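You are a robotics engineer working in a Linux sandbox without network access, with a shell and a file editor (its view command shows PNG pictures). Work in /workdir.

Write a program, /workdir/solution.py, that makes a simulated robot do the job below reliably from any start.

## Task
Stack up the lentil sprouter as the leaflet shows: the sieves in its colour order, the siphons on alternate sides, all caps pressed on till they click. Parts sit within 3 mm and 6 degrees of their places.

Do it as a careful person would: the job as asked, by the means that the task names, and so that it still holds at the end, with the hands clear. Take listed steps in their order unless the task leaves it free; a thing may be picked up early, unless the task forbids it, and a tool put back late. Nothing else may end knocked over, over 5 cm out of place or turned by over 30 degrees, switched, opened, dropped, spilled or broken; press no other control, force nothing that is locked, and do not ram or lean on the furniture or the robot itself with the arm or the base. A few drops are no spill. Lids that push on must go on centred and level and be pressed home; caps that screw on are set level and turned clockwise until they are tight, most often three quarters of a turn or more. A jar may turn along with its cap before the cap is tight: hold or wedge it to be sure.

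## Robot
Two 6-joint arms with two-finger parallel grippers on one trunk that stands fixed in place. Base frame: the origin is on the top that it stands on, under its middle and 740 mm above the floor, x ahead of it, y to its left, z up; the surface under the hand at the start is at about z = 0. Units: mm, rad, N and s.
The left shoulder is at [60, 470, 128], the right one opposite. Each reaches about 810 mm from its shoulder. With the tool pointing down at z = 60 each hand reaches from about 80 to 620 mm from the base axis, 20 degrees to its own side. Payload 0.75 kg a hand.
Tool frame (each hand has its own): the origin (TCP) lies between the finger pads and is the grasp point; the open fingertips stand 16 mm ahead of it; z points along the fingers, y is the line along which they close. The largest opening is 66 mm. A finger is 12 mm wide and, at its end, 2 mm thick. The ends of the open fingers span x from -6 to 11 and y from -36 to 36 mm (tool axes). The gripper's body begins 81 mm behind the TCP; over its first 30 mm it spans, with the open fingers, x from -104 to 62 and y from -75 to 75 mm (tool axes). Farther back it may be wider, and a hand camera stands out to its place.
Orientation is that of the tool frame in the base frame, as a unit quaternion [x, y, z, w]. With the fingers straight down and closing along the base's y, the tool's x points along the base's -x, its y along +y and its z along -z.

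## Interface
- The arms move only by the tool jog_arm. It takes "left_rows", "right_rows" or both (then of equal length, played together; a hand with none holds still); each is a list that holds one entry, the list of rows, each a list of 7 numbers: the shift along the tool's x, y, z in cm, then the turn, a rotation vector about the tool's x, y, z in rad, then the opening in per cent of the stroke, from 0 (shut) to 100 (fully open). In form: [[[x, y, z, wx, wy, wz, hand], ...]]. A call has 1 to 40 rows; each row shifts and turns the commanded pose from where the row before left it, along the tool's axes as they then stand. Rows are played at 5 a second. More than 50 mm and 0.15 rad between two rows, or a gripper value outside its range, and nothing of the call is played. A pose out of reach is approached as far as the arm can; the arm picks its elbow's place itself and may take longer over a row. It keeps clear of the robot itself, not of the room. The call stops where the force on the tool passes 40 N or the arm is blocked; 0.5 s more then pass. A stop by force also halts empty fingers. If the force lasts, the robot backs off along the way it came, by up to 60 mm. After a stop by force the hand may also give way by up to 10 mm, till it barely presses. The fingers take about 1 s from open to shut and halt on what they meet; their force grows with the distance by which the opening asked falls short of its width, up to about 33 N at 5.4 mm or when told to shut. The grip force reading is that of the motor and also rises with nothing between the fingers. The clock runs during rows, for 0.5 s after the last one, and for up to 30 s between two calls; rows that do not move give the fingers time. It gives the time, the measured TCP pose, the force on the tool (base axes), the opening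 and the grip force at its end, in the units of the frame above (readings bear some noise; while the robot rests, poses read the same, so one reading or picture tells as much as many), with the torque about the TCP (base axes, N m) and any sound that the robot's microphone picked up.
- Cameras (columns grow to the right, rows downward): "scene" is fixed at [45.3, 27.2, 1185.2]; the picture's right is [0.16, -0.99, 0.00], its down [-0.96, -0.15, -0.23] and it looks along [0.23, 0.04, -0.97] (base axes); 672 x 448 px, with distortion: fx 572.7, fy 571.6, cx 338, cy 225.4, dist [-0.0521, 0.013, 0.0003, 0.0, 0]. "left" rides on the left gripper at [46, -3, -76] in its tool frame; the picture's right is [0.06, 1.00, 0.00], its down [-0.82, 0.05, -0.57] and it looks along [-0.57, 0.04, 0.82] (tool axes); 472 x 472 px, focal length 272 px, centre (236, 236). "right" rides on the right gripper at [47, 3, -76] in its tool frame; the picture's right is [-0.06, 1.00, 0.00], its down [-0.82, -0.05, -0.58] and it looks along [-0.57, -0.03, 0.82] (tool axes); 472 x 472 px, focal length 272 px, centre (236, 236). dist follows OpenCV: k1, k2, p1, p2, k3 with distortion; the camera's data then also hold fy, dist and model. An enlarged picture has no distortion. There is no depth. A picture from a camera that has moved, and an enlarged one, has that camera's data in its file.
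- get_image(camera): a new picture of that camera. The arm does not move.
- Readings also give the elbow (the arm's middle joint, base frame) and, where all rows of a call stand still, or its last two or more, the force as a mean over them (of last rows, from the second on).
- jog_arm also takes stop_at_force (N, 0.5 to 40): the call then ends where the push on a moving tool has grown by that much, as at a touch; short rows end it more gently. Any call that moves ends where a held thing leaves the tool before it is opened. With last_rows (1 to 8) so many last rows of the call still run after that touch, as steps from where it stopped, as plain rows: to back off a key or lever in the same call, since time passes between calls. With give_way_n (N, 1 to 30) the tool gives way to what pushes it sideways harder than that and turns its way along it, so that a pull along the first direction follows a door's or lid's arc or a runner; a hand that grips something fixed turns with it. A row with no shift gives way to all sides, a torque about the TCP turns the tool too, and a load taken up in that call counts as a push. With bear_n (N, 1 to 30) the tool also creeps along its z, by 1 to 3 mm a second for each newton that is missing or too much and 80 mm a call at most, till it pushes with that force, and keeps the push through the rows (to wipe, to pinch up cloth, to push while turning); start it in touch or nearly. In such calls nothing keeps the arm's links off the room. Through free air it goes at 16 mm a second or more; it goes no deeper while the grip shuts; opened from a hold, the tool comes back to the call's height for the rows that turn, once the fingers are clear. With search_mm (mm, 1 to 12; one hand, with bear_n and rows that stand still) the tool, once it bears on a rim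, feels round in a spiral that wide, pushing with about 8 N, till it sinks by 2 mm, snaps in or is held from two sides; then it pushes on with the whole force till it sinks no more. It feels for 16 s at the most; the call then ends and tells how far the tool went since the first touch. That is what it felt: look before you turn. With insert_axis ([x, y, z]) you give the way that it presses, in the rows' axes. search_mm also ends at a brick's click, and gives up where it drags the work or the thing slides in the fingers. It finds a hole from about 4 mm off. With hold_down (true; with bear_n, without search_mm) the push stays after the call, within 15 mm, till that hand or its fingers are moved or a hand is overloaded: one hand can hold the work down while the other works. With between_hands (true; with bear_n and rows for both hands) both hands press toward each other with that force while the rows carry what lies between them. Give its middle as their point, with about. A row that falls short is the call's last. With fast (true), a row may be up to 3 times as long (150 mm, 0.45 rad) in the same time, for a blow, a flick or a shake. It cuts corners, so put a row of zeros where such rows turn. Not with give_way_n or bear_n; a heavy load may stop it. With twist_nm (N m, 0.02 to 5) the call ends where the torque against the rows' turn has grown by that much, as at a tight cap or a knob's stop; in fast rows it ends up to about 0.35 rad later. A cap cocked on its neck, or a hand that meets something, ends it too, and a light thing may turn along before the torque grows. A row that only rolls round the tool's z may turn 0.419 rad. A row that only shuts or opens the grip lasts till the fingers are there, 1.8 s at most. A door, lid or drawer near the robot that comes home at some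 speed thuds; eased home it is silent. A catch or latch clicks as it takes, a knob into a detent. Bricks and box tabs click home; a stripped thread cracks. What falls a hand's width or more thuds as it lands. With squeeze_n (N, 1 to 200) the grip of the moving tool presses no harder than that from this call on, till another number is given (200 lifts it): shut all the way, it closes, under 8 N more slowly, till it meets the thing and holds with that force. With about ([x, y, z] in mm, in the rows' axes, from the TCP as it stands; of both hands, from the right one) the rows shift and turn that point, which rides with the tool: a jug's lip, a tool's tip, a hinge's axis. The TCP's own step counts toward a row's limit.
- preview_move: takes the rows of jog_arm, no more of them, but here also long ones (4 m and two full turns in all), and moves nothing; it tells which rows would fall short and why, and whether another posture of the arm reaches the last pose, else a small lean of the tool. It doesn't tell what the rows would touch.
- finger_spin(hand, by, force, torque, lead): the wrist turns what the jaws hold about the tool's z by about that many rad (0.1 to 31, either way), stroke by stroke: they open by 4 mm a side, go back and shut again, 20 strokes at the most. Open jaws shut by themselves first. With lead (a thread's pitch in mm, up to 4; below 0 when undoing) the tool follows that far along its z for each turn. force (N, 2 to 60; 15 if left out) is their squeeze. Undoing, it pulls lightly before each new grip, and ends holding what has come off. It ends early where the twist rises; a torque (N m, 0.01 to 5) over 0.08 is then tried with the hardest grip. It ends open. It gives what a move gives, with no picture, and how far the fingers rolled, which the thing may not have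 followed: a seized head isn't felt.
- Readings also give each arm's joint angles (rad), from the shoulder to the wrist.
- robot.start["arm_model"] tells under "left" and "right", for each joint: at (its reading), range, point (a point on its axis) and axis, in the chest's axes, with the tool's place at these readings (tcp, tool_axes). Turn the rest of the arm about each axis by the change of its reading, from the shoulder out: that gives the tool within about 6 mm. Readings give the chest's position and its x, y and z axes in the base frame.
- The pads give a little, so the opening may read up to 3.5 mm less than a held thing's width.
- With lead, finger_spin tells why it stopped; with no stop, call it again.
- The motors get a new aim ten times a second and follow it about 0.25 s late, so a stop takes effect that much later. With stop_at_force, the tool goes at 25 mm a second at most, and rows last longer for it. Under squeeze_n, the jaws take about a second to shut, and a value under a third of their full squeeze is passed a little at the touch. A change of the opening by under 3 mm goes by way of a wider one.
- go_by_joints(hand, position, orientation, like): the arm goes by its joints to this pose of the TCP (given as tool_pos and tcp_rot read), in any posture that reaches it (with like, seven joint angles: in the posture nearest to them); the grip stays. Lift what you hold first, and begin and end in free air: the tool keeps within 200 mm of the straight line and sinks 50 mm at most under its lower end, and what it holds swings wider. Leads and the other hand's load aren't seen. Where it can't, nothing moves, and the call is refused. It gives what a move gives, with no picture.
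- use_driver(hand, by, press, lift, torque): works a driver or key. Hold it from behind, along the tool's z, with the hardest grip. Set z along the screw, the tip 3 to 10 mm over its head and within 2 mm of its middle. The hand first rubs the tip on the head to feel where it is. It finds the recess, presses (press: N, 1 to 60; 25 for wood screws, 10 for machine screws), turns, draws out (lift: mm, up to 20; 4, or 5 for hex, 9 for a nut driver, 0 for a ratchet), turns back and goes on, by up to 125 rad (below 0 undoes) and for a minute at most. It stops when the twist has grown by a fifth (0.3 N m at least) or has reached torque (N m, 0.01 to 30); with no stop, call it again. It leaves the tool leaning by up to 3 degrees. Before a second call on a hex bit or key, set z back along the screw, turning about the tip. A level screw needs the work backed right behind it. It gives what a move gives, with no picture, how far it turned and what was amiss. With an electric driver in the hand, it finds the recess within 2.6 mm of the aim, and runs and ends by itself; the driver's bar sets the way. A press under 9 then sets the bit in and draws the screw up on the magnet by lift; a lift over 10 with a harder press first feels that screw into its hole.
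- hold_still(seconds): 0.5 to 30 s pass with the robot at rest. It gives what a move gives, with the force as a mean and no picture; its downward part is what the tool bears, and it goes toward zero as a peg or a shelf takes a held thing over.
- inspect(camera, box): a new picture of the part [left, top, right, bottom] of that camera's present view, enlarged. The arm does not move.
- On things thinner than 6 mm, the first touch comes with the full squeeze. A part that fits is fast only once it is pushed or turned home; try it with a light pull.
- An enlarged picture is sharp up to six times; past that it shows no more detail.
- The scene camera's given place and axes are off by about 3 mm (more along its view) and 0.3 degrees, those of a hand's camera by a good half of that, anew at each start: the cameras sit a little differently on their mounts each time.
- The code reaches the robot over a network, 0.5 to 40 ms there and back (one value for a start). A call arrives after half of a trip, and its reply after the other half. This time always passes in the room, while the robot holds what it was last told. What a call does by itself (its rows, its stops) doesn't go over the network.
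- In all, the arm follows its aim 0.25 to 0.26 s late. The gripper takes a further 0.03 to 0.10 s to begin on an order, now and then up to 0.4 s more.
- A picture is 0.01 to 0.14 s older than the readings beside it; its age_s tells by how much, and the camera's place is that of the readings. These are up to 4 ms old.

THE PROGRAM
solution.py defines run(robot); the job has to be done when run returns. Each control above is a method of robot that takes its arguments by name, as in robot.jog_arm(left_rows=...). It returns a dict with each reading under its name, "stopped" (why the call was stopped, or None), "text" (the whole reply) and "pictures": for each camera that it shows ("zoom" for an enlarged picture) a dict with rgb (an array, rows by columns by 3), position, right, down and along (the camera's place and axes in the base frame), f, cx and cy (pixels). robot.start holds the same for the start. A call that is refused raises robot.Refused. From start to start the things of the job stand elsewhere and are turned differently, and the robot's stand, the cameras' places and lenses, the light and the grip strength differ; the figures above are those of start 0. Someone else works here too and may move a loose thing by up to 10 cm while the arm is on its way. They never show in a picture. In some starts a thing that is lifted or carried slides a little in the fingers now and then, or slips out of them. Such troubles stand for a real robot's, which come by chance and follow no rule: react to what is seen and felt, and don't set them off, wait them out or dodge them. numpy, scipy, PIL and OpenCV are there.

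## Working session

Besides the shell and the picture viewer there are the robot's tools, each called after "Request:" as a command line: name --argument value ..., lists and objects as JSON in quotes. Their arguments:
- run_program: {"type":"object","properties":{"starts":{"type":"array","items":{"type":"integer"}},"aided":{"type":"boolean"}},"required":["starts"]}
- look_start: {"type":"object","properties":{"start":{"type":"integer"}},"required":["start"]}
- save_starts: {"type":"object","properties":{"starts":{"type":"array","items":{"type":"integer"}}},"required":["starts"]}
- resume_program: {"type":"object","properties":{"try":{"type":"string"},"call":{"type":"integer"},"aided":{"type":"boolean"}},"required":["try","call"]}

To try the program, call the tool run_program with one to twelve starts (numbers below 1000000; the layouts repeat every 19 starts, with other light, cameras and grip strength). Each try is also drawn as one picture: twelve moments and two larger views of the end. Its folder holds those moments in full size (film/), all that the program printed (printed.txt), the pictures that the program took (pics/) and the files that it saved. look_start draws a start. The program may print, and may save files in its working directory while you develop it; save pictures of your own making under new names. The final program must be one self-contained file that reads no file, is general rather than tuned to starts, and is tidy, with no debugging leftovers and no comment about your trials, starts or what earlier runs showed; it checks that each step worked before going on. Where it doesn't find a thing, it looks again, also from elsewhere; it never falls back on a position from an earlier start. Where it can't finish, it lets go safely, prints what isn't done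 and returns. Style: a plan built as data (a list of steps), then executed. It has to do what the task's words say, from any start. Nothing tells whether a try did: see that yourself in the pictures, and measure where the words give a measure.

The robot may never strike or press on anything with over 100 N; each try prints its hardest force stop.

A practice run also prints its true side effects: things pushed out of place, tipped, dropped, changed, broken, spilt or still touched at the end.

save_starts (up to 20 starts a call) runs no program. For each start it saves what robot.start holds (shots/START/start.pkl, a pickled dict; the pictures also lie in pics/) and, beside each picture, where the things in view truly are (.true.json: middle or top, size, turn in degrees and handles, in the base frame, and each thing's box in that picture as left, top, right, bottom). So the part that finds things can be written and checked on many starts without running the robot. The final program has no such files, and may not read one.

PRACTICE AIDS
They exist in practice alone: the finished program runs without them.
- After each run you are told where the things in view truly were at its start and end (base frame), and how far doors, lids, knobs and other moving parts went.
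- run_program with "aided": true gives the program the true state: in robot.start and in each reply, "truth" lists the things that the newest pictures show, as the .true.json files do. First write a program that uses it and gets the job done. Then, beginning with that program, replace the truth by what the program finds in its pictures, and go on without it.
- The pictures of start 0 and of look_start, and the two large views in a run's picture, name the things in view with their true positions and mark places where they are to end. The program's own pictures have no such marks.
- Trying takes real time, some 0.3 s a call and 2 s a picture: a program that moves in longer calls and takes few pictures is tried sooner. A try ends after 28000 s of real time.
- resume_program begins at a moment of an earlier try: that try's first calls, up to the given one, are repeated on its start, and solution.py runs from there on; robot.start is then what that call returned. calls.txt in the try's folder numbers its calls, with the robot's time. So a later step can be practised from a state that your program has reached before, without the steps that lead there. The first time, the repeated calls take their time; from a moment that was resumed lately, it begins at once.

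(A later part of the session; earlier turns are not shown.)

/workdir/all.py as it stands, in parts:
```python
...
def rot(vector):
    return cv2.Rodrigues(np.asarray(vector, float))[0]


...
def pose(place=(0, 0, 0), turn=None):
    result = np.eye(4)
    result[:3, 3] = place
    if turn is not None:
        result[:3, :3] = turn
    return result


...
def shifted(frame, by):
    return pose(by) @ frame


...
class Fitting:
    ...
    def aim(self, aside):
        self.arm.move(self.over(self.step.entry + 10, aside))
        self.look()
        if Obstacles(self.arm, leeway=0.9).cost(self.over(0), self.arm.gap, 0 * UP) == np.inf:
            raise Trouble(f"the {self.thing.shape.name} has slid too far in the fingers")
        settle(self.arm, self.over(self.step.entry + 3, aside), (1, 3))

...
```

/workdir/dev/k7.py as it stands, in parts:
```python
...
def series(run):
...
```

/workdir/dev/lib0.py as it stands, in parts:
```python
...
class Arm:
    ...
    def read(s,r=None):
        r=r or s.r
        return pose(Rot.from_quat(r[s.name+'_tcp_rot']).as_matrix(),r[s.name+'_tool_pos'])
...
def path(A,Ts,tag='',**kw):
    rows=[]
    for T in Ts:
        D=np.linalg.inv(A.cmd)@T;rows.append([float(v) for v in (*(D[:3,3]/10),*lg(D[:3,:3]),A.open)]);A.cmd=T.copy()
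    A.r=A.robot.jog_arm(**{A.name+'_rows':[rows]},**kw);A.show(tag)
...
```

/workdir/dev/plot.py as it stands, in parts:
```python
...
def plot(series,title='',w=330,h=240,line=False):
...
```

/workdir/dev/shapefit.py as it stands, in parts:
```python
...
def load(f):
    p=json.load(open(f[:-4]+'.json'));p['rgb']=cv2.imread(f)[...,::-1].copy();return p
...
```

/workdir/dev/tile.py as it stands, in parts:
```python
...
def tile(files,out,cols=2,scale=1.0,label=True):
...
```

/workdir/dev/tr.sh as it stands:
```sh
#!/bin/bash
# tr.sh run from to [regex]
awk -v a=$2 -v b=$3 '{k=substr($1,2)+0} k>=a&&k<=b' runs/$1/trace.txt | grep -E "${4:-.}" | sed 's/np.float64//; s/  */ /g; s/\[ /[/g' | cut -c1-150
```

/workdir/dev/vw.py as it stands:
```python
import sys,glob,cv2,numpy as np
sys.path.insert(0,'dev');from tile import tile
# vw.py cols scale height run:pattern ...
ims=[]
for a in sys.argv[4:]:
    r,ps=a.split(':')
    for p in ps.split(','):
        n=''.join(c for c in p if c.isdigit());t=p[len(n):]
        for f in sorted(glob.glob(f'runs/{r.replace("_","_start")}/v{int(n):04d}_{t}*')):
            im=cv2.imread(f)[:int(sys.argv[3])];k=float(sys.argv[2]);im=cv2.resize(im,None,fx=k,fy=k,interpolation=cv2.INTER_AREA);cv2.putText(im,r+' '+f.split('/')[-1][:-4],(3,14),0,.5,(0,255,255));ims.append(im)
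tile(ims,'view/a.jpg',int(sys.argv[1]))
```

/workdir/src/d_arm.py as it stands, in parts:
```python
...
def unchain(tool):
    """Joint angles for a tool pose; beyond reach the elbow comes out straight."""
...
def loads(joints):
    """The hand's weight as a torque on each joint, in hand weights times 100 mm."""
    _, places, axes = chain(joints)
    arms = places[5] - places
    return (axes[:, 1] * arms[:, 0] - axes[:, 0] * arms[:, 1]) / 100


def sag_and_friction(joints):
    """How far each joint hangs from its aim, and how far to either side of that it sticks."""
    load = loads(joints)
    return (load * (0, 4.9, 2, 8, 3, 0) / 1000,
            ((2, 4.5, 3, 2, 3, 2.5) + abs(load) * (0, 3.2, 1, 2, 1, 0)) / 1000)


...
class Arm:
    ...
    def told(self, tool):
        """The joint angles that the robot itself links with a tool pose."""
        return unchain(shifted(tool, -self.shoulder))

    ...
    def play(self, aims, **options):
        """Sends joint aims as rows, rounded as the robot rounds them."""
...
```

View /workdir/view/a.jpg

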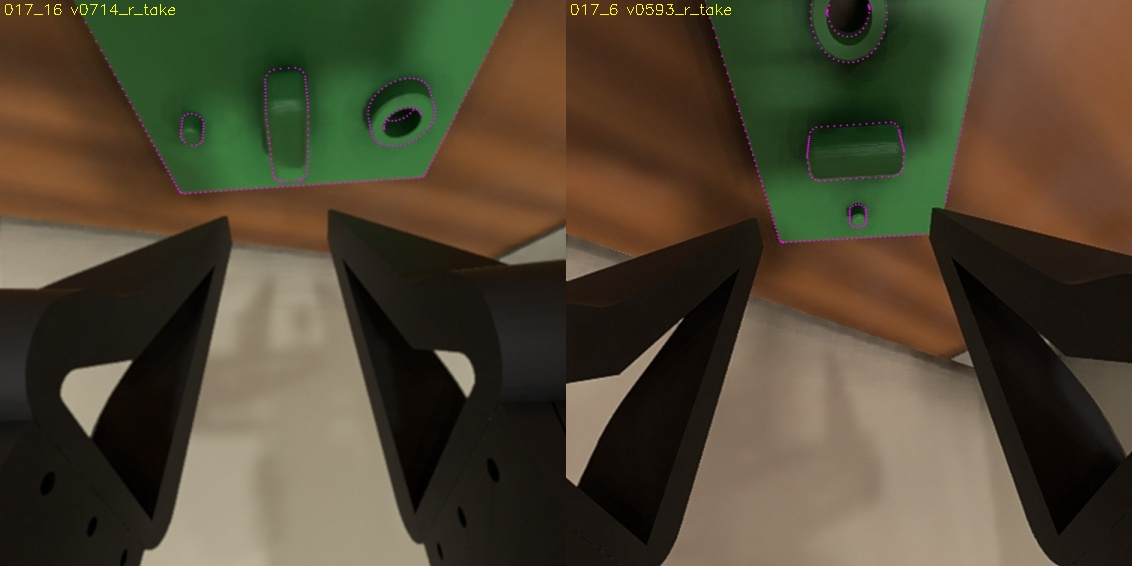

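```bash
cd /workdir && cat > /tmp/q.py <<'E'
import pickle,numpy as np
np.set_printoptions(precision=3,suppress=True,linewidth=200)
for run,ks in (('017_start16',range(711,721)),('017_start6',range(590,600))):
    log=pickle.load(open(f'runs/{run}/log.pkl','rb'))
    if run.endswith('16'): print([ (j['range']) for j in log[0][2]['arm_model']['right']['joints']] if 'joints' in log[0][2]['arm_model']['right'] else log[0][2]['arm_model']['right'])
    for k in ks:
        n,kw,r=log[k]
        if n=='jog_arm': print(k,len(kw['right_rows'][0]),np.array(r['right_joint angles']),r['right_tool_pos'],r['right_force'],r['stopped'],[x for x in r if 'reach' in x or 'note' in x])
    print(log[ks[5]][2]['text'][:900])
E
python3 /tmp/q.py
```

```text
{'at': [1.08402, 0.55589, 0.0, 0.64979, 0.00244, 1.95093, 1.07984], 'range': [[-3.05433, 3.05433], [-1.81514, 1.22173], [0.0, 0.0], [0.03491, 3.10669], [-3.05433, 3.05433], [-1.8326, 2.19911], [-3.05433, 3.05433]], 'point': [[60.0, -470.0, -48.0], [60.0, -470.0, 0.0], [60.0, -470.0, 0.0], [157.7, -285.4, 223.4], [245.1, -120.3, 294.9], [288.8, -37.7, 330.6], [287.9, -39.0, 225.8]], 'axis': [[0.0, 0.0, 1.0], [-0.8838, 0.4678, 0.0], [0.0, 0.0, 0.0], [-0.8838, 0.4678, 0.0], [0.437, 0.8256, 0.3571], [-0.8842, 0.4671, 0.0022], [-0.009, -0.0122, -0.9999]], 'slides': [False, False, False, False, False, False, False], 'tcp': [287.1, -40.2, 130.8], 'tool_axes': [[-1.0, -0.0041, 0.0082], [-0.0042, 0.9999, -0.0122], [-0.0082, -0.0122, -0.9999]]}
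711 16 [ 0.209  0.482  0.     1.365  0.201  0.74  -0.164] [627.8, -321.6, 117.3] [2.7, -0.4, 5.4] None []
713 8 [ 0.216  0.531  0.     1.422  0.202  0.637 -0.169] [628.2, -320.5, 76.4] [-0.4, -1.5, 2.2] None []
715 9 [ 0.216  0.571  0.     1.452  0.218  0.572 -0.18 ] [627.9, -320.9, 49.1] [-5.0, -1.3, 2.1] None []
716 5 [ 0.218  0.571  0.     1.45   0.218  0.567 -0.183] [629.7, -320.3, 50.4] [-11.8, -3.1, -0.5] None []
717 6 [ 0.218  0.571  0.     1.45   0.225  0.565 -0.188] [629.5, -319.3, 50.7] [-4.3, -2.4, 1.7] None []
718 6 [ 0.22   0.571  0.     1.45   0.216  0.574 -0.183] [628.3, -319.4, 49.6] [-9.2, -2.8, 0.3] None []
719 5 [ 0.22   0.571  0.     1.449  0.218  0.576 -0.183] [628.5, -319.0, 49.8] [-8.4, -3.1, 0.9] None []
720 4 [ 0.22   0.572  0.     1.447  0.22   0.576 -0.183] [628.7, -318.5, 49.8] [-8.3, -1.5, 1.4] None []
time: 1147.6
left_tool_pos: [317.0, 470.9, 300.3]
left_tcp_rot: [0.0, 1.0, 0.001, -0.001]
left_force: [5.2, -0.1, 2.9]
left_ft_torque: [-0.05, 0.04, -0.03]
left_finger_gap: 21.9
left_grip_force: 0.1
left_joint angles: [-0.002, -0.309, 0.0, 1.651, -0.002, 1.803, -0.003]
left_elbow: [26.5, 470.4, 431.3]
right_tool_pos: [629.7, -320.3, 50.4]
right_tcp_rot: [-0.118, 0.951, 0.086, 0.271]
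right_force: [-11.8, -3.1, -0.5]
right_ft_torque: [0.06, -0.11, -0.04]
right_finger_gap: 31.0
right_grip_force: 0.0
right_joint angles: [0.218, 0.571, 0.0, 1.45, 0.218, 0.567, -0.183]
right_elbow: [266.2, -422.3, 346.7]
right joints allow a turn about the tool's z of: [3.142, -2.793]
chest position: [-0.2, 0.2, 127.9]
chest axes: [[1.0, 0.0, 0.0], [0.0, 1.0, 0.0], [0.0, 0.0, 1.0]]
590 21 [ 0.361  0.777  0.     0.761  0.148  1.353 -0.195] [613.1, -230.2, 119.2] [-19.6, -7.6, -3.2] None []
592 8 [ 0.36   0.78   0.     0.883  0.152  1.225 -0.213] [613.6, -231.8, 80.4] [3.2, 0.6, 2.8] None []
594 9 [ 0.358  0.787  0.     0.958  0.157  1.14  -0.218] [613.5, -232.8, 54.3] [3.6, 0.4, 3.6] None []
595 6 [ 0.358  0.789  0.     0.956  0.161  1.134 -0.218] [614.4, -231.9, 55.0] [-8.2, -3.8, 2.5] None []
596 6 [ 0.358  0.789  0.     0.953  0.159  1.136 -0.218] [614.9, -232.1, 55.1] [-14.3, -5.9, -1.1] None []
597 6 [ 0.36   0.789  0.     0.949  0.159  1.133 -0.218] [615.7, -231.0, 56.2] [-3.8, -2.2, 2.2] None []
598 7 [ 0.36   0.792  0.     0.949  0.155  1.134 -0.216] [615.3, -231.0, 55.3] [-7.1, -4.1, 1.4] None []
599 4 [ 0.36   0.792  0.     0.951  0.155  1.133 -0.216] [615.3, -230.9, 54.9] [1.9, 1.1, 1.9] None []
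time: 980.4
left_tool_pos: [317.8, 470.7, 299.7]
left_tcp_rot: [-0.002, 1.0, 0.002, 0.001]
left_force: [5.0, 0.1, 1.1]
left_ft_torque: [-0.05, 0.02, -0.01]
left_finger_gap: 21.8
left_grip_force: 0.1
left_joint angles: [0.0, -0.309, 0.0, 1.653, -0.003, 1.796, 0.002]
left_elbow: [23.5, 471.0, 431.1]
right_tool_pos: [614.4, -231.9, 55.0]
right_tcp_rot: [-0.257, 0.954, 0.085, 0.125]
right_force: [-8.2, -3.8, 2.5]
right_ft_torque: [-0.04, 0.28, 0.03]
right_finger_gap: 51.5
right_grip_force: 0.1
right_joint angles: [0.358, 0.789, 0.0, 0.956, 0.161, 1.134, -0.218]
right_elbow: [298.7, -377.8, 295.9]
right joints allow a turn about the tool's z of: [3.142, -2.793]
chest position: [0.1, -0.0, 128.1]
chest axes: [[1.0, 0.0, 0.0], [0.0, 1.0, 0.0], [0.0, 0.0, 1.0]]
```

```bash
cd /workdir && ls runs/017_start14/pics | head -12; head -12 runs/017_start14/trace.txt; python3 - <<'E'
import sys,glob,cv2
sys.path.insert(0,'dev');from tile import tile
fs=sorted(glob.glob('runs/017_start14/pics/*.png'))[3:9]
tile([cv2.imread(f) for f in fs],'view/a.jpg',3)
E
```

```text
000_left.json
000_left.png
000_right.json
000_right.png
000_scene.json
000_scene.png
006_zoom.json
006_zoom.png
007_zoom.json
007_zoom.png
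009_left.json
009_left.png
[5] add leaflet [614.24 130.   138.72]
[19] TROUBLE the leaflet could not be read
[35] TROUBLE the leaflet could not be read
[51] TROUBLE the leaflet could not be read
[67] TROUBLE the leaflet could not be read
[83] TROUBLE the leaflet could not be read
[99] TROUBLE the leaflet could not be read
[115] TROUBLE the leaflet could not be read
[115] GAVE UP the leaflet could not be read
```

View /workdir/view/a.jpg

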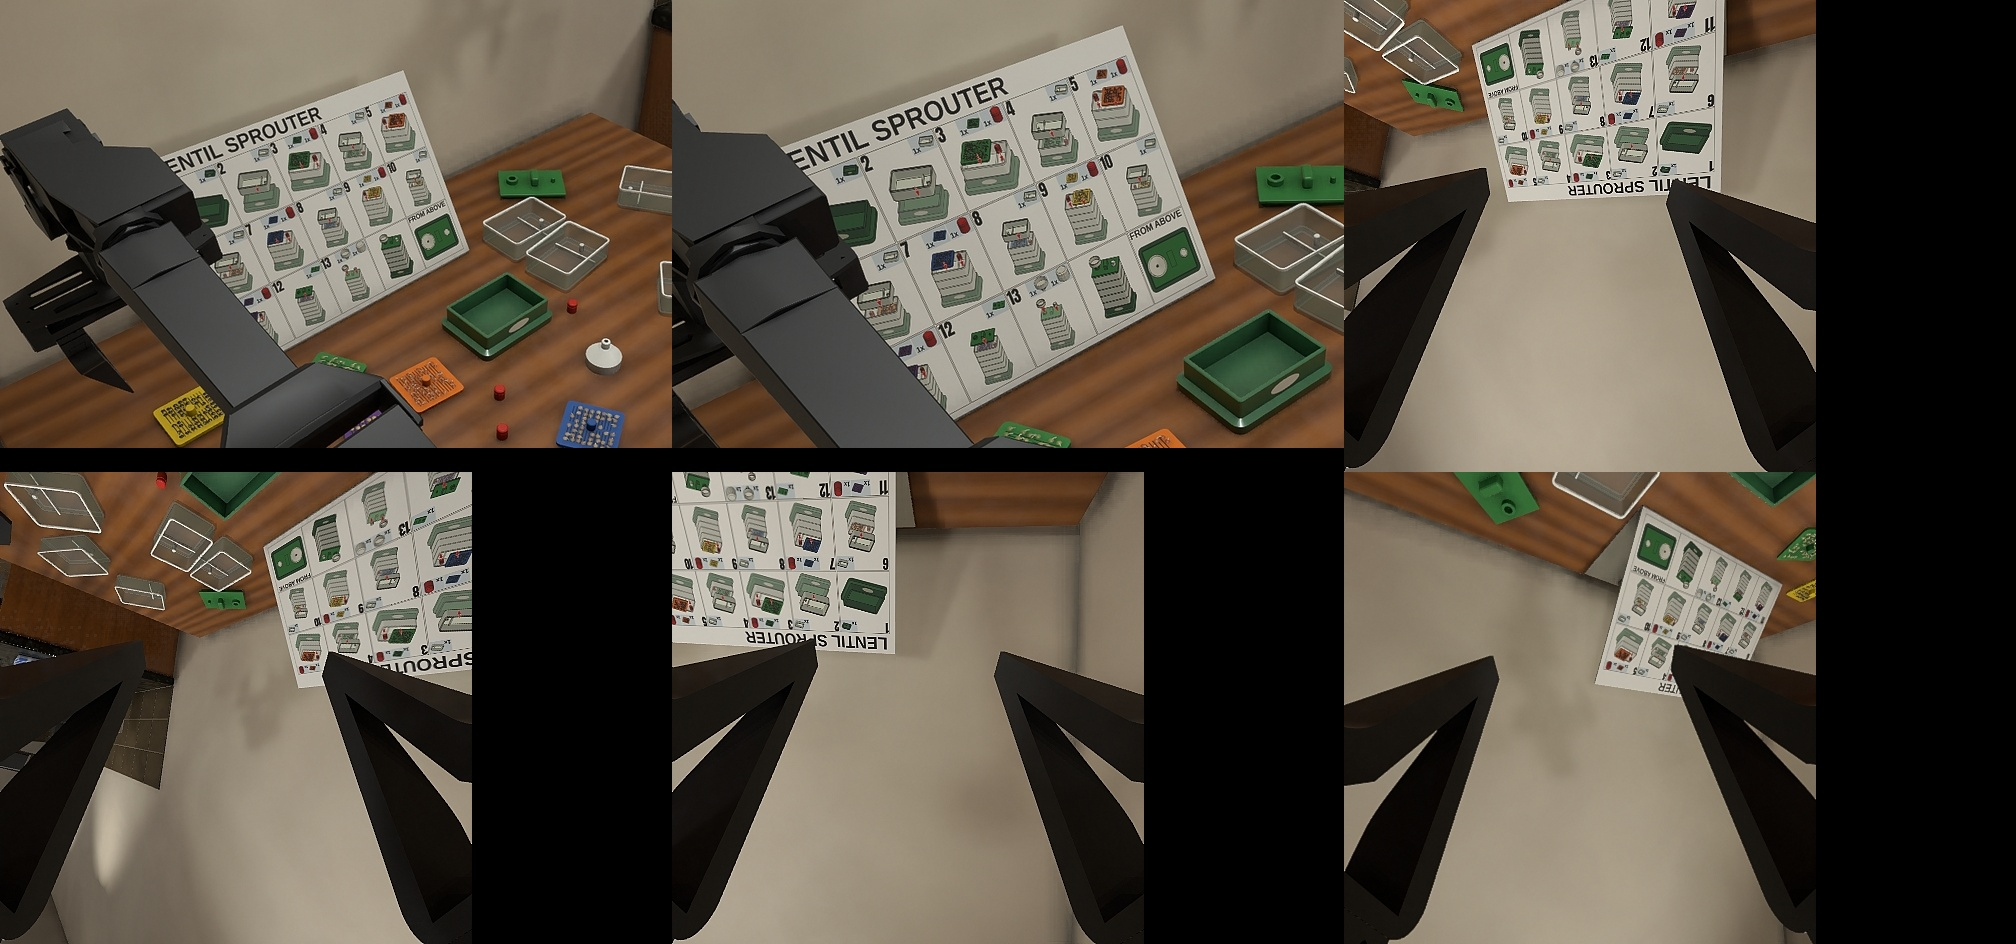

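```bash
cd /workdir && cat dev/k7.py; cat dev/plot.py
```

```text
exec(open('dev/play.py').read())
def series(run):
    L=pickle.load(open(f'runs/{run}/log.pkl','rb'));out=[]
    for name,side in(('left',1),('right',-1)):
        sh=np.array([60,470*side,128.]);aim=None;told=lambda T:unchain(shifted(T,-sh));prev=None
        for k,(n,kw,r) in enumerate(L):
            if name+'_tool_pos' not in r: continue
            q=told(pose(r[name+'_tool_pos'],Rotation.from_quat(r[name+'_tcp_rot']).as_matrix()))
            if n=='go_by_joints' and kw['hand']==name: aim=pose(kw['position'],Rotation.from_quat(kw['orientation']).as_matrix())
            elif n=='jog_arm' and name+'_rows' in kw and aim is not None:
                A=[told(aim)]
                for row in kw[name+'_rows'][0]: aim=aim@pose(10*np.array(row[:3]),rot(row[3:6]));A.append(told(aim))
                if len(kw)>1 or r['stopped']: aim=None
                else: out.append(dict(run=run,arm=name,k=k,A=np.array(A),q0=prev,q=q,load=loads(q),gap=r[name+'_finger_gap']))
            prev=q
    return out
if __name__=='__main__':
  np.set_printoptions(precision=1)
  S=series(sys.argv[1])
  for d in S:
    if d['arm']==sys.argv[2] and int(sys.argv[3])<=d['k']<=int(sys.argv[4]):
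        sag,fr=sag_and_friction(d['q']);print(d['k'],'dA',(d['A'][-1]-d['A'][0])*1e3,'dq',(d['q']-d['q0'])*1e3,'lead',(d['A'][-1]-d['q']+sag)*1e3,'fr',fr[1:3]*1e3)
import numpy as np,cv2
COL=[(200,0,0),(0,0,220),(0,150,0),(0,150,200),(200,0,200),(0,0,0),(120,120,120)]
def plot(series,title='',w=330,h=240,line=False):
    im=np.full((h,w,3),255,np.uint8)
    X=np.concatenate([np.ravel(s[0]) for s in series]);Y=np.concatenate([np.ravel(s[1]) for s in series])
    x0,x1,y0,y1=X.min(),X.max()+1e-9,Y.min(),Y.max()+1e-9
    f=lambda x,y:(int(40+(x-x0)/(x1-x0)*(w-50)),int(h-20-(y-y0)/(y1-y0)*(h-40)))
    if y0<0<y1: cv2.line(im,f(x0,0),f(x1,0),(200,200,200))
    if x0<0<x1: cv2.line(im,f(0,y0),f(0,y1),(200,200,200))
    for s,c in zip(series,COL*9):
        P=[f(x,y) for x,y in zip(s[0],s[1])]
        for i,p in enumerate(P):
            cv2.circle(im,p,2,c,-1)
            if line and i: cv2.line(im,P[i-1],p,c)
    for t,p in ((title,(60,12)),('%.3g'%y1,(0,25)),('%.3g'%y0,(0,h-20)),('%.3g'%x0,(35,h-4)),('%.3g'%x1,(w-45,h-4))): cv2.putText(im,t,p,0,0.4,(0,0,0))
    return im
```

```bash
cd /workdir && cat > dev/k8.py <<'E'
__name__='x'
exec(open('dev/k7.py').read())
from plot import plot
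S=[d for r in sorted(glob.glob('runs/'+sys.argv[1]+'*')) for d in series(r[5:])]
print(len(S))
ims=[]
for j in range(6):
    up=[d for d in S if d['q'][j]-d['q0'][j]>0.01 and d['A'][-1][j]>d['A'][-3][j]];dn=[d for d in S if d['q'][j]-d['q0'][j]<-0.01 and d['A'][-1][j]<d['A'][-3][j]]
    x=lambda d:d['load'][j] if j in(1,2,3,4) else d['load'][1]
    ims.append(plot([([x(d) for d in D],[np.clip(1e3*(d['A'][-1][j]-d['q'][j]),-80,80) for d in D]) for D in (up,dn)],'joint %d'%j,500,400))
tile(ims,'view/a.jpg',3)
E
OMP_NUM_THREADS=1 python3 dev/k8.py 017; python3 dev/k7.py 017_start16 right 708 720
```

```text
2367
711 dA [-851.6  575.7 -249.2  467.4 -162.5 -698.8] dq [-873.4  562.1 -235.4  500.7 -178.4 -724.7] lead [ 14.   64.   -6.6 -23.7  -9.4  18.9] fr [21.6  6.4]
713 dA [   8.3   49.4   53.8    1.6 -103.4   -0.5] dq [   6.8   49.9   56.9    2.  -103.    -4. ] lead [ 15.6  63.4  -9.8 -23.9  -9.8  22.4] fr [21.7  6.3]
715 dA [  0.5  38.7  25.6   8.4 -63.8 -10.4] dq [  0.4  38.5  30.3  15.  -63.8  -9.9] lead [ 15.7  63.6 -14.6 -30.4  -9.9  21.9] fr [21.7  6.2]
716 dA [  0.2  -0.1 -12.4   1.5  -2.6  -1.2] dq [ 1.2  0.7 -3.  -2.8 -6.5  0. ] lead [ 14.7  62.9 -24.  -26.1  -5.9  20.7] fr [21.7  6.3]
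717 dA [ 0.1 -0.   0.2 -0.1  1.3 -0.2] dq [  0.2  -0.8   1.5   9.3  -1.8 -10.7] lead [ 14.5  63.7 -25.2 -35.6  -2.8  31.2] fr [21.7  6.3]
718 dA [ 0.2  0.1 -0.1  0.6  8.2 -0.8] dq [ 1.3  1.7 -3.3 -9.5 11.5  7.4] lead [ 13.5  62.1 -22.  -25.4  -6.   23. ] fr [21.7  6.3]
719 dA [0. 0. 0. 0. 0. 0.] dq [-0.1  0.6 -1.6  3.3  1.1 -2.1] lead [ 13.5  61.4 -20.4 -28.7  -7.1  25.1] fr [21.7  6.3]
720 dA [0. 0. 0. 0. 0. 0.] dq [ 0.4  0.9 -1.3  2.1  0.2  1. ] lead [ 13.2  60.6 -19.1 -30.9  -7.3  24.1] fr [21.7  6.3]
```

View /workdir/view/a.jpg

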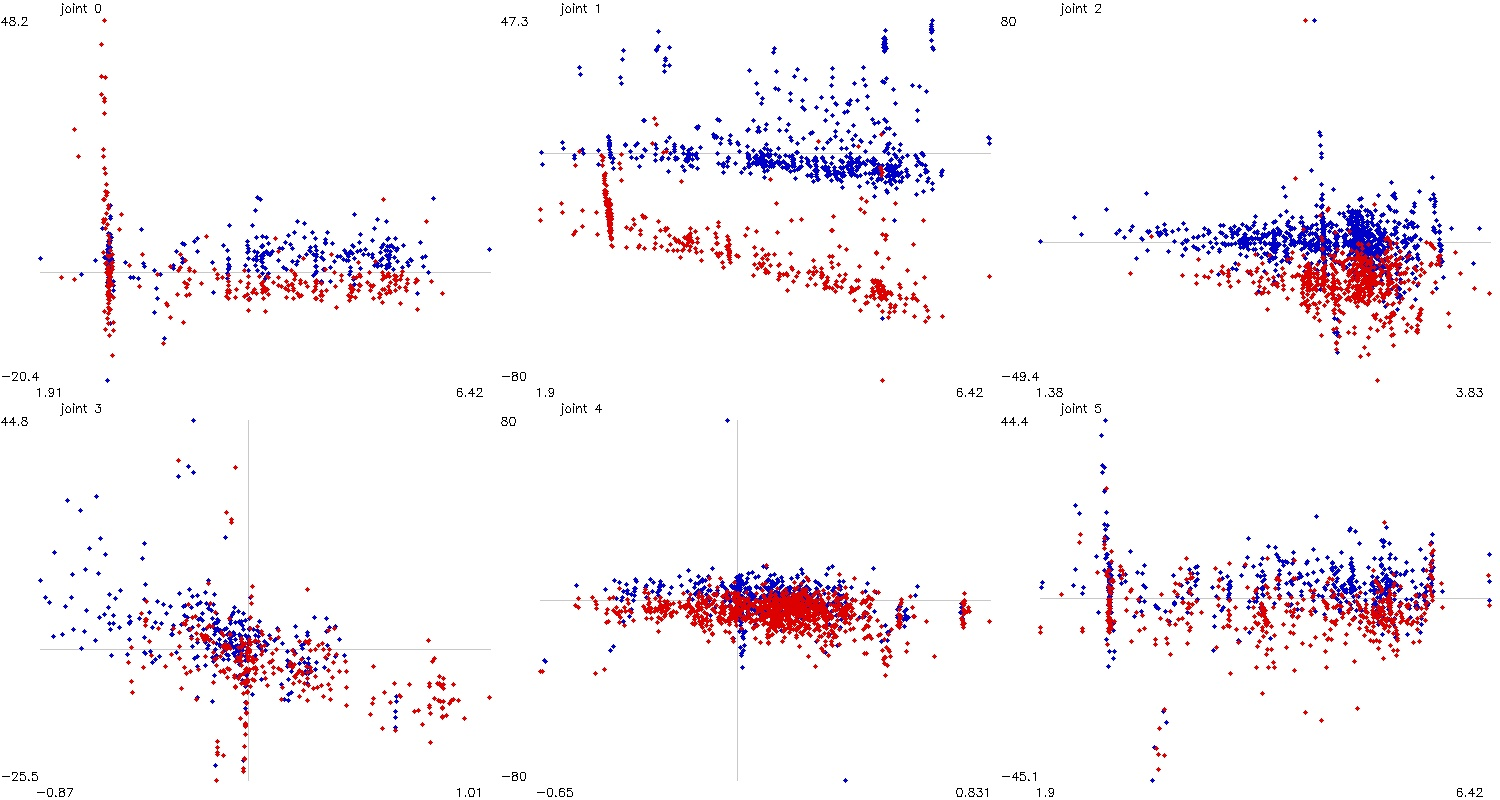

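```bash
cd /workdir && python3 dev/k7.py 017_start16 right 660 713 | cut -c1-4,100-200; python3 dev/k7.py 017_start16 right 660 713 | sed 's/dA.*lead/lead/' | tail -8; sed -n 690,712p runs/017_start16/calls.txt | cut -c1-150; python3 - <<'E'
import pickle
log=pickle.load(open('/workdir/runs/017_start16/log.pkl','rb'))
for k in range(700,711):
    n,kw,r=log[k]
    print(k,n,list(kw),r.get('right_tool_pos'),r.get('stopped'))
E
```

```text
663 ead [  9.8  51.9 -10.6   1.  -15.7  -4.7] fr [18.9  6.3]
688 ead [ 33.9  10.2  12.1 -15.1  -6.9  31.3] fr [12.6  5.9]
696 ead [ -4.9  49.1  -3.6  13.7 -23.3  -8.3] fr [17.3  6.7]
711 ead [ 14.   64.   -6.6 -23.7  -9.4  18.9] fr [21.6  6.4]
713 ead [ 15.6  63.4  -9.8 -23.9  -9.8  22.4] fr [21.7  6.3]
663 lead [  9.8  51.9 -10.6   1.  -15.7  -4.7] fr [18.9  6.3]
688 lead [ 33.9  10.2  12.1 -15.1  -6.9  31.3] fr [12.6  5.9]
696 lead [ -4.9  49.1  -3.6  13.7 -23.3  -8.3] fr [17.3  6.7]
711 lead [ 14.   64.   -6.6 -23.7  -9.4  18.9] fr [21.6  6.4]
713 lead [ 15.6  63.4  -9.8 -23.9  -9.8  22.4] fr [21.7  6.3]
690 1099.1 s get_image
691 1101.1 s jog_arm
692 1101.1 s get_image
693 1103.1 s jog_arm
694 1105.0 s jog_arm
695 1107.2 s jog_arm
696 1111.1 s jog_arm
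697 1111.1 s get_image
698 1118.2 s jog_arm
699 1118.2 s get_image
700 1118.3 s get_image
701 1120.2 s jog_arm
702 1120.2 s get_image
703 1120.3 s get_image
704 1122.3 s jog_arm
705 1124.2 s jog_arm
706 1128.2 s jog_arm
707 1129.4 s jog_arm
708 1131.3 s jog_arm
709 1132.2 s go_by_joints
710 1137.4 s jog_arm
711 1141.2 s jog_arm
712 1141.2 s get_image
700 get_image ['camera'] None None
701 jog_arm ['left_rows'] [318.7, -83.1, 301.1] None
702 get_image ['camera'] None None
703 get_image ['camera'] None None
704 jog_arm ['left_rows'] [318.7, -82.9, 301.2] None
705 jog_arm ['left_rows'] [318.7, -82.6, 301.1] None
706 jog_arm ['left_rows', 'bear_n', 'search_mm', 'insert_axis'] [318.7, -82.7, 300.9] stopped in row 5 (left hand): it sank and bears again, or is held from two sides; the commanded pose is now the measured one
707 jog_arm ['left_rows'] [318.6, -82.6, 301.0] None
708 jog_arm ['left_rows'] [318.6, -82.5, 301.2] None
709 go_by_joints ['hand', 'position', 'orientation'] [318.5, -82.5, 301.2] None
710 jog_arm ['left_rows'] [318.4, -82.3, 301.4] None
```

```bash
cd /workdir && python3 dev/k7.py 017_start16 right 0 713 | sed 's/dA.*lead/lead/' | awk 'NR%3==0' | tail -75 | cut -c1-70; python3 - <<'E'
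import pickle
log=pickle.load(open('/workdir/runs/017_start16/log.pkl','rb'))
for k,(n,kw,r) in enumerate(log):
    if n=='go_by_joints' or len(kw)>2: print(k,n,kw.get('hand'),list(kw)[0],end='; ')
E
```

```text
105 lead [  0.8 -24.9 -10.1   2.3   2.8   0.2] fr [21.5  6.1]
143 lead [ -4.4 -12.1  -6.2  -4.1   6.7   5.6] fr [12.8  5.9]
169 lead [-2.5 25.2 -0.2  3.3 -3.3  4.3] fr [16.7  5.6]
173 lead [-2.9 16.3 -5.5  7.1 -8.6 -6.5] fr [16.7  5.5]
178 lead [ -3.9  27.8 -15.3   7.6   0.4  -6.7] fr [21.7  6.1]
185 lead [ -0.8 -20.8  14.2  10.7 -17.7  -1.2] fr [21.6  6.1]
188 lead [  0.4  23.9  10.1   4.7 -13.1  -2.2] fr [21.6  6.1]
196 lead [ 1.8 -3.3 16.3 -2.1 -5.  10.3] fr [12.7  5.9]
238 lead [  6.8  30.8   5.1  14.4  -3.5 -14. ] fr [17.9  6.2]
257 lead [ 6.9 42.2 -4.4  6.6 -0.3 -1.2] fr [20.5  5.9]
260 lead [  2.   40.8 -11.1   7.7  -4.4  -4.3] fr [20.5  5.9]
265 lead [  0.1  33.6 -11.4  11.5  -7.   -5. ] fr [21.6  6.1]
272 lead [-0.5 29.9 -0.9 12.  -8.2 -8.8] fr [21.6  6.1]
275 lead [-3.5 28.9  3.1 12.4 -5.1 -6.5] fr [21.6  6.1]
283 lead [  3.9   1.9  21.7   0.  -13.7   7. ] fr [12.6  5.9]
323 lead [ -2.5  32.   -9.9   7.8 -14.5  -1.7] fr [18.6  6.1]
343 lead [ 12.2  50.  -12.3  -8.5   6.2  10.9] fr [18.2  5.6]
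346 lead [ 10.4  43.1 -13.2  -0.2  -1.5   9.8] fr [18.3  5.6]
351 lead [  4.4  49.4 -24.4   3.   -1.3  -0.4] fr [21.1  6.2]
358 lead [  3.3  41.2 -15.9   5.6   4.7  -3. ] fr [20.9  6.3]
361 lead [ 2.  37.4 -1.7 -0.2 -1.5  2.2] fr [21.   6.3]
366 lead [  0.   33.2 -14.1   7.7  -9.  -10.6] fr [20.9  6.2]
371 lead [  4.2  24.7 -14.1  -0.6  -2.1   0.2] fr [20.9  6.2]
374 lead [-5.  44.6 -7.5 -2.8  6.3 -2.4] fr [20.8  6.3]
381 lead [ 3.8 41.  -9.1  4.2 -6.3 -5.1] fr [20.8  6.3]
384 lead [ -1.2  40.5 -13.9   6.   -6.   -1.8] fr [20.8  6.3]
389 lead [  4.1  24.2 -23.5   1.2   3.5   0.9] fr [20.8  6.3]
394 lead [  5.9  16.5 -11.4   5.9  -5.6  -0.7] fr [20.8  6.3]
397 lead [ 1.3 31.9 -9.   4.1  5.3 -1.9] fr [20.8  6.3]
405 lead [ 23.5   4.6  10.8 -10.6  -5.7  14.9] fr [12.6  5.9]
442 lead [ 11.9  44.9   2.7   8.9 -15.9 -17.2] fr [17.5  6.4]
461 lead [ 24.5  39.3   6.8  -5.  -34.2  16. ] fr [11.9  4.8]
464 lead [ 22.3  34.6  -5.   -6.3 -32.7  14.7] fr [11.9  4.8]
469 lead [  9.8  53.  -15.5  -6.5  -6.1   5.7] fr [21.7  6.3]
476 lead [ 5.6 48.7 -9.4 -1.7 -8.1  2.4] fr [21.9  6.3]
479 lead [ 3.6 41.9 -4.6 -0.7 -5.8 -5.6] fr [21.9  6.3]
484 lead [  5.7  47.6 -27.   -6.    2.8   8.4] fr [21.8  6.3]
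489 lead [  5.5  51.6 -19.8  -3.9   3.3   2.3] fr [21.8  6.3]
492 lead [  4.2  41.1 -17.8  -8.   -1.5  -6.6] fr [21.9  6.3]
499 lead [  6.2  51.9 -25.1   0.1   4.9   0.2] fr [21.8  6.3]
502 lead [  3.6  52.9 -15.5   1.6  -4.9  -2.4] fr [21.8  6.3]
507 lead [  6.6  30.5 -18.9  -2.9  -3.2   2.6] fr [21.8  6.3]
512 lead [  5.1  52.3 -17.3  -4.    0.3   4.8] fr [21.8  6.3]
515 lead [  4.8  47.9 -17.3   2.2   6.1  -5.3] fr [21.9  6.3]
520 lead [  3.8  42.8 -19.2  -4.3  -5.6  -0.8] fr [21.8  6.3]
525 lead [  6.1  51.3 -22.    1.2   8.    1.1] fr [21.8  6.3]
528 lead [  7.   43.6 -22.1   1.6   3.3   1.5] fr [21.9  6.3]
535 lead [ -0.3  58.2  -0.2  33.7  -9.8 -38.8] fr [14.4  5.7]
538 lead [ -1.4  52.9 -10.3  28.8  -1.6 -33.5] fr [14.4  5.6]
542 lead [-11.5  46.9   9.8  28.2 -20.8 -29.7] fr [14.8  5.8]
546 lead [-11.9  48.2  -9.3  38.3  -9.4 -41.3] fr [14.8  5.6]
549 lead [-12.4  16.4  -8.9  24.8 -14.4 -30.9] fr [14.6  6.1]
558 lead [  3.    9.3  -0.    2.9 -10.1  -7.1] fr [20.9  6.2]
561 lead [ -1.4  52.4  -8.8   6.   -4.  -12.1] fr [20.9  6.2]
566 lead [  0.3  36.9 -15.8   0.5  -4.    4.1] fr [20.9  6.2]
571 lead [  0.8  44.6 -14.2  -3.6  -4.   -3.6] fr [20.9  6.2]
574 lead [-0.5 37.  -3.   1.   4.1 -8. ] fr [21.   6.2]
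579 lead [-0.8 48.2 -9.5  8.7 -7.  -8.3] fr [20.9  6.2]
584 lead [  3.6  38.9 -19.1   2.    6.7   3.3] fr [21.   6.2]
587 lead [-0.1 39.6 -9.8  1.4 -1.3 -4.4] fr [21.   6.2]
594 lead [  2.2  34.1  -2.2   2.1  -7.4 -10.5] fr [20.9  6.2]
597 lead [ -0.6  33.6 -10.    2.5  -1.2  -7. ] fr [21.   6.2]
602 lead [  2.1  32.1 -19.5   2.3  -0.8  -1.8] fr [20.8  6.2]
607 lead [ 2.1 15.8 -2.7  2.9 -5.3 -3.7] fr [20.9  6.2]
610 lead [ 1.4 27.4  6.8  2.1 -9.9 -8. ] fr [20.8  6.3]
616 lead [ -7.5  46.4   8.6  21.2 -16.9 -23.6] fr [14.3  6.1]
620 lead [-13.3  47.9 -10.3  45.1 -10.2 -49. ] fr [14.3  5.7]
623 lead [-13.5  46.7 -10.4  21.   -3.7 -27.5] fr [14.6  6. ]
628 lead [ -9.7  47.9  -7.4  34.5 -13.2 -36.8] fr [14.6  5.6]
631 lead [-11.   46.5  -7.   31.2  -8.5 -34.5] fr [14.7  5.6]
638 lead [-0.5 22.9 -1.4  0.6 -6.4 -6.2] fr [21.2  6.1]
643 lead [  0.4  34.1 -11.5   6.1   0.9  -7.2] fr [21.1  6.2]
648 lead [ 1.5 33.3 -7.5 -2.6 -2.9 -3.8] fr [21.1  6.2]
663 lead [  9.8  51.9 -10.6   1.  -15.7  -4.7] fr [18.9  6.3]
711 lead [ 14.   64.   -6.6 -23.7  -9.4  18.9] fr [21.6  6.4]
1 go_by_joints left hand; 3 go_by_joints right hand; 162 jog_arm None left_rows; 165 go_by_joints left hand; 248 jog_arm None left_rows; 251 go_by_joints left hand; 334 jog_arm None left_rows; 337 go_by_joints left hand; 452 jog_arm None left_rows; 455 go_by_joints left hand; 706 jog_arm None left_rows; 709 go_by_joints left hand; 
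```

```bash
cd /workdir && cat > dev/k9.py <<'E'
exec(open('dev/play.py').read())
def series(run,H):
    L=pickle.load(open(f'runs/{run}/log.pkl','rb'));out=[]
    for name,side in(('left',1),('right',-1)):
        sh=np.array([60,470*side,128.]);aim=None;told=lambda T:unchain(shifted(T,-sh));prev=None
        for k,(n,kw,r) in enumerate(L):
            if name+'_tool_pos' not in r: continue
            M=pose(r[name+'_tool_pos'],Rotation.from_quat(r[name+'_tcp_rot']).as_matrix());q=told(M)
            if n=='go_by_joints' and kw['hand']==name: aim=pose(kw['position'],Rotation.from_quat(kw['orientation']).as_matrix())
            elif n=='go_by_joints':
                if H&2 and aim is not None: aim=M
            elif n=='jog_arm' and name+'_rows' in kw and aim is not None:
                A=[told(aim)]
                for row in kw[name+'_rows'][0]: aim=aim@pose(10*np.array(row[:3]),rot(row[3:6]));A.append(told(aim))
                if len(kw)>1 or r['stopped']: aim=M if H&4 else None
                else: out.append(dict(run=run,arm=name,k=k,A=np.array(A),q0=prev,q=q,load=loads(q),gap=r[name+'_finger_gap']))
            elif n=='jog_arm' and aim is not None and r['stopped'] and H&1: aim=M
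            prev=q
    return out
if __name__=='__main__':
 for r in sorted(glob.glob('runs/'+sys.argv[1]+'*')):
  o=[]
  for H in (0,1,2,3):
    e=[]
    for d in series(r[5:],H):
        sag,fr=sag_and_friction(d['q']);dq=d['q']-d['q0'];s=np.sign(d['A'][-1]-d['A'][-4])
        if abs(dq[1])>.02 and s[1]*dq[1]>0: e.append((d['A'][-1]-d['q']+sag-s*fr)[1]*1e3)
    o.append('%5.1f/%4.1f'%(np.median(e),np.mean(np.abs(e))))
  print(r,*o)
E
OMP_NUM_THREADS=1 python3 dev/k9.py 017
```

```text
runs/017_start0   1.0/15.3   1.0/15.3   2.3/17.6   2.3/17.6
runs/017_start11   0.3/ 2.2   0.3/ 2.2   0.9/ 6.2   0.9/ 6.2
runs/017_start12  -1.2/ 2.8  -1.2/ 2.8   6.9/10.7   6.9/10.7
runs/017_start13   1.5/ 5.2   1.7/ 6.0   3.2/ 9.8   3.3/ 9.8
runs/017_start14   3.7/ 4.1   3.7/ 4.1   8.6/14.4   8.6/14.4
runs/017_start16   3.1/14.2   2.8/ 6.2   4.7/ 7.7   4.7/ 7.7
runs/017_start2   0.9/ 5.5   1.2/ 6.0   1.8/ 8.4   1.8/ 8.1
runs/017_start5  -0.1/ 2.3  -0.1/ 2.3   1.5/ 9.3   1.5/ 9.3
runs/017_start6   0.9/ 9.4   0.7/ 5.3   1.3/ 7.4   1.3/ 7.4
```

```bash
cd /workdir && cat > /tmp/q.py <<'E'
__name__='x'
exec(open('dev/k9.py').read())
for run in ('017_start13','017_start6','017_start0'):
  L=pickle.load(open(f'runs/{run}/log.pkl','rb'))
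  ev=[(k,list(kw)[0][0],r['stopped'],r.get('heard')) for k,(n,kw,r) in enumerate(L) if n=='jog_arm' and (len(kw)>1 or r['stopped'])]
  SS={H:series(run,H) for H in (0,1,5)}
  ks=[0]+[e[0] for e in ev]+[9999]
  print(run)
  for i in range(len(ks)-1):
    o=[]
    for arm in('left','right'):
      for H in SS:
        e=[]
        for d in SS[H]:
          if d['arm']==arm and ks[i]<d['k']<ks[i+1]:
            sag,fr=sag_and_friction(d['q']);dq=d['q']-d['q0'];s=np.sign(d['A'][-1]-d['A'][-4])
            if abs(dq[1])>.02 and s[1]*dq[1]>0: e.append((d['A'][-1]-d['q']+sag-s*fr)[1]*1e3)
        o.append('%5.1f'%np.median(e) if e else '  -  ')
      o.append('|')
    print(*o,str(ev[i-1])[:150] if i else '')
E
OMP_NUM_THREADS=1 python3 /tmp/q.py
```

```text
017_start13
  0.1   0.1   0.1 |  -1.3  -1.3  -1.3 | 
  -     -     -   |   -     -    16.1 | (142, 'r', 'stopped in row 5 (right hand): it sank and bears again, or is held from two sides; the commanded pose is now the measured one', None)
  7.3  14.6  14.6 |  -0.8  -0.8  -0.7 | (152, 'r', 'stopped in row 5 (right hand): it sank and bears again, or is held from two sides; the commanded pose is now the measured one', 'snap')
  -     -     -   |   -     -     -   | (310, 'l', 'stopped in row 5 (left hand): it sank and bears again, or is held from two sides; the commanded pose is now the measured one', None)
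 -1.0  -1.0  -1.0 |  11.0  11.9  11.9 | (311, 'l', 'stopped in row 5 (left hand): it sank and bears again, or is held from two sides; the commanded pose is now the measured one', 'snap')
 -0.6  -0.6  -0.6 |  16.6  10.6  10.6 | (401, 'l', 'stopped in row 5 (left hand): it sank and bears again, or is held from two sides; the commanded pose is now the measured one', 'snap')
  6.5   8.6   8.6 |  -0.2  -0.2   0.1 | (504, 'r', 'stopped in row 5 (right hand): it sank and bears again, or is held from two sides; the commanded pose is now the measured one', 'snap')
 -0.8  -0.8  -0.6 |   7.9  13.1  13.1 | (596, 'l', 'stopped in row 5 (left hand): it sank and bears again, or is held from two sides; the commanded pose is now the measured one', 'snap')
  2.2  10.6  10.6 |   4.3   4.3   4.3 | (690, 'r', 'stopped in row 5 (right hand): it sank and bears again, or is held from two sides; the commanded pose is now the measured one', 'snap')
017_start6
  0.3   0.3   0.3 |  -0.6  -0.6  -0.6 | 
 -0.7  -0.7  -0.2 |   6.4  13.5  13.5 | (122, 'l', 'stopped in row 5 (left hand): it sank and bears again, or is held from two sides; the commanded pose is now the measured one', 'snap')
 -1.2  -1.2  -0.8 |  14.7  13.1  13.1 | (233, 'l', 'stopped in row 5 (left hand): it sank and bears again, or is held from two sides; the commanded pose is now the measured one', 'snap')
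 -0.5  -0.5  -0.4 |  23.8  16.9  16.9 | (319, 'l', 'stopped in row 5 (left hand): it sank and bears again, or is held from two sides; the commanded pose is now the measured one', 'snap')
 -1.2  -1.2  -1.2 |  26.9  15.2  15.2 | (404, 'l', 'stopped in row 5 (left hand): it sank and bears again, or is held from two sides; the commanded pose is now the measured one', 'snap')
  3.5   3.5   3.5 |  45.6   3.6   3.6 | (585, 'l', 'stopped in row 5 (left hand): it sank and bears again, or is held from two sides; the commanded pose is now the measured one', 'snap')
017_start0
 -1.7  -1.7  -1.7 |   0.4   0.4   0.4 | 
 -0.1  -0.1   0.3 |   7.5  14.2  14.2 | (123, 'l', 'stopped in row 5 (left hand): it sank and bears again, or is held from two sides; the commanded pose is now the measured one', 'snap')
 -1.2  -1.2  -0.2 |  20.3  19.1  19.1 | (209, 'l', 'stopped in row 5 (left hand): it sank and bears again, or is held from two sides; the commanded pose is now the measured one', 'snap')
 -0.4  -0.4  -0.4 |   3.1  10.5  10.5 | (310, 'l', 'stopped in row 5 (left hand): it sank and bears again, or is held from two sides; the commanded pose is now the measured one', 'snap')
```

```bash
cd /workdir && dev/tr.sh 017_start12 84 104; python3 dev/vw.py 2 0.8 640 017_12:96,99,102
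```

```text
[84] end H green 0.95/0.67
[84] misfit [-0.43 -0.72 -1.16 -0.71 0.64 -0.23] -0.3 
[85] STEP siphon cap 1 149.0 58
[85] route siphon cap [261.82 10.4 -0.11] 1.4922447094683822 ('left', (0, (-0.13962634015954636)))
[88] take H sipho 0.97/1.00
[90] take H sipho 1.00/1.00
[91] settle [3.13 1.37 0.21]
[92] settle [0.28 -0.49 1.72]
[93] gap 14.4
[96] base H tray 0.91/1.00
[99] moved siphon cap 0.7325062505948806
[99] look H sipho 0.97/0.84 tray 0.87/0.92
[99] look H sipho 0.99/0.41 tray 0.69/0.36
[99] misfit [3. 8.6 33.33 0.46 -0.89 0.76] 33.5 
[102] moved siphon cap 0.5159763621932865
[102] moved siphon cap 0.5558709423796596
[102] look H sipho 0.83/0.55 tray 0.61/0.86
[102] look H sipho 1.00/0.35 tray 0.24/0.23
[102] misfit [4.16 -10.62 31.03 6.08 -0.55 -0.3 ] 31.8 
[102] TROUBLE the siphon cap has slid too far in the fingers
[104] TROUBLE there is no place to set the siphon cap down
[104] TROUBLE there is no place to set the siphon cap down
[104] TROUBLE there is no place to set the siphon cap down
[104] TROUBLE there is no place to set the siphon cap down
[104] TROUBLE there is no place to set the siphon cap down
[104] TROUBLE there is no place to set the siphon cap down
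[104] GAVE UP there is no place to set the siphon cap down
[104] TROUBLE there is no place to set the siphon cap down
[104] TROUBLE there is no place to set the siphon cap down
[104] TROUBLE there is no place to set the siphon cap down
[104] TROUBLE there is no place to set the siphon cap down
[104] TROUBLE there is no place to set the siphon cap down
[104] TROUBLE there is no place to set the siphon cap down
[104] TROUBLE there is no place to set the siphon cap down
[104] CRASH Traceback (most recent call last):
```

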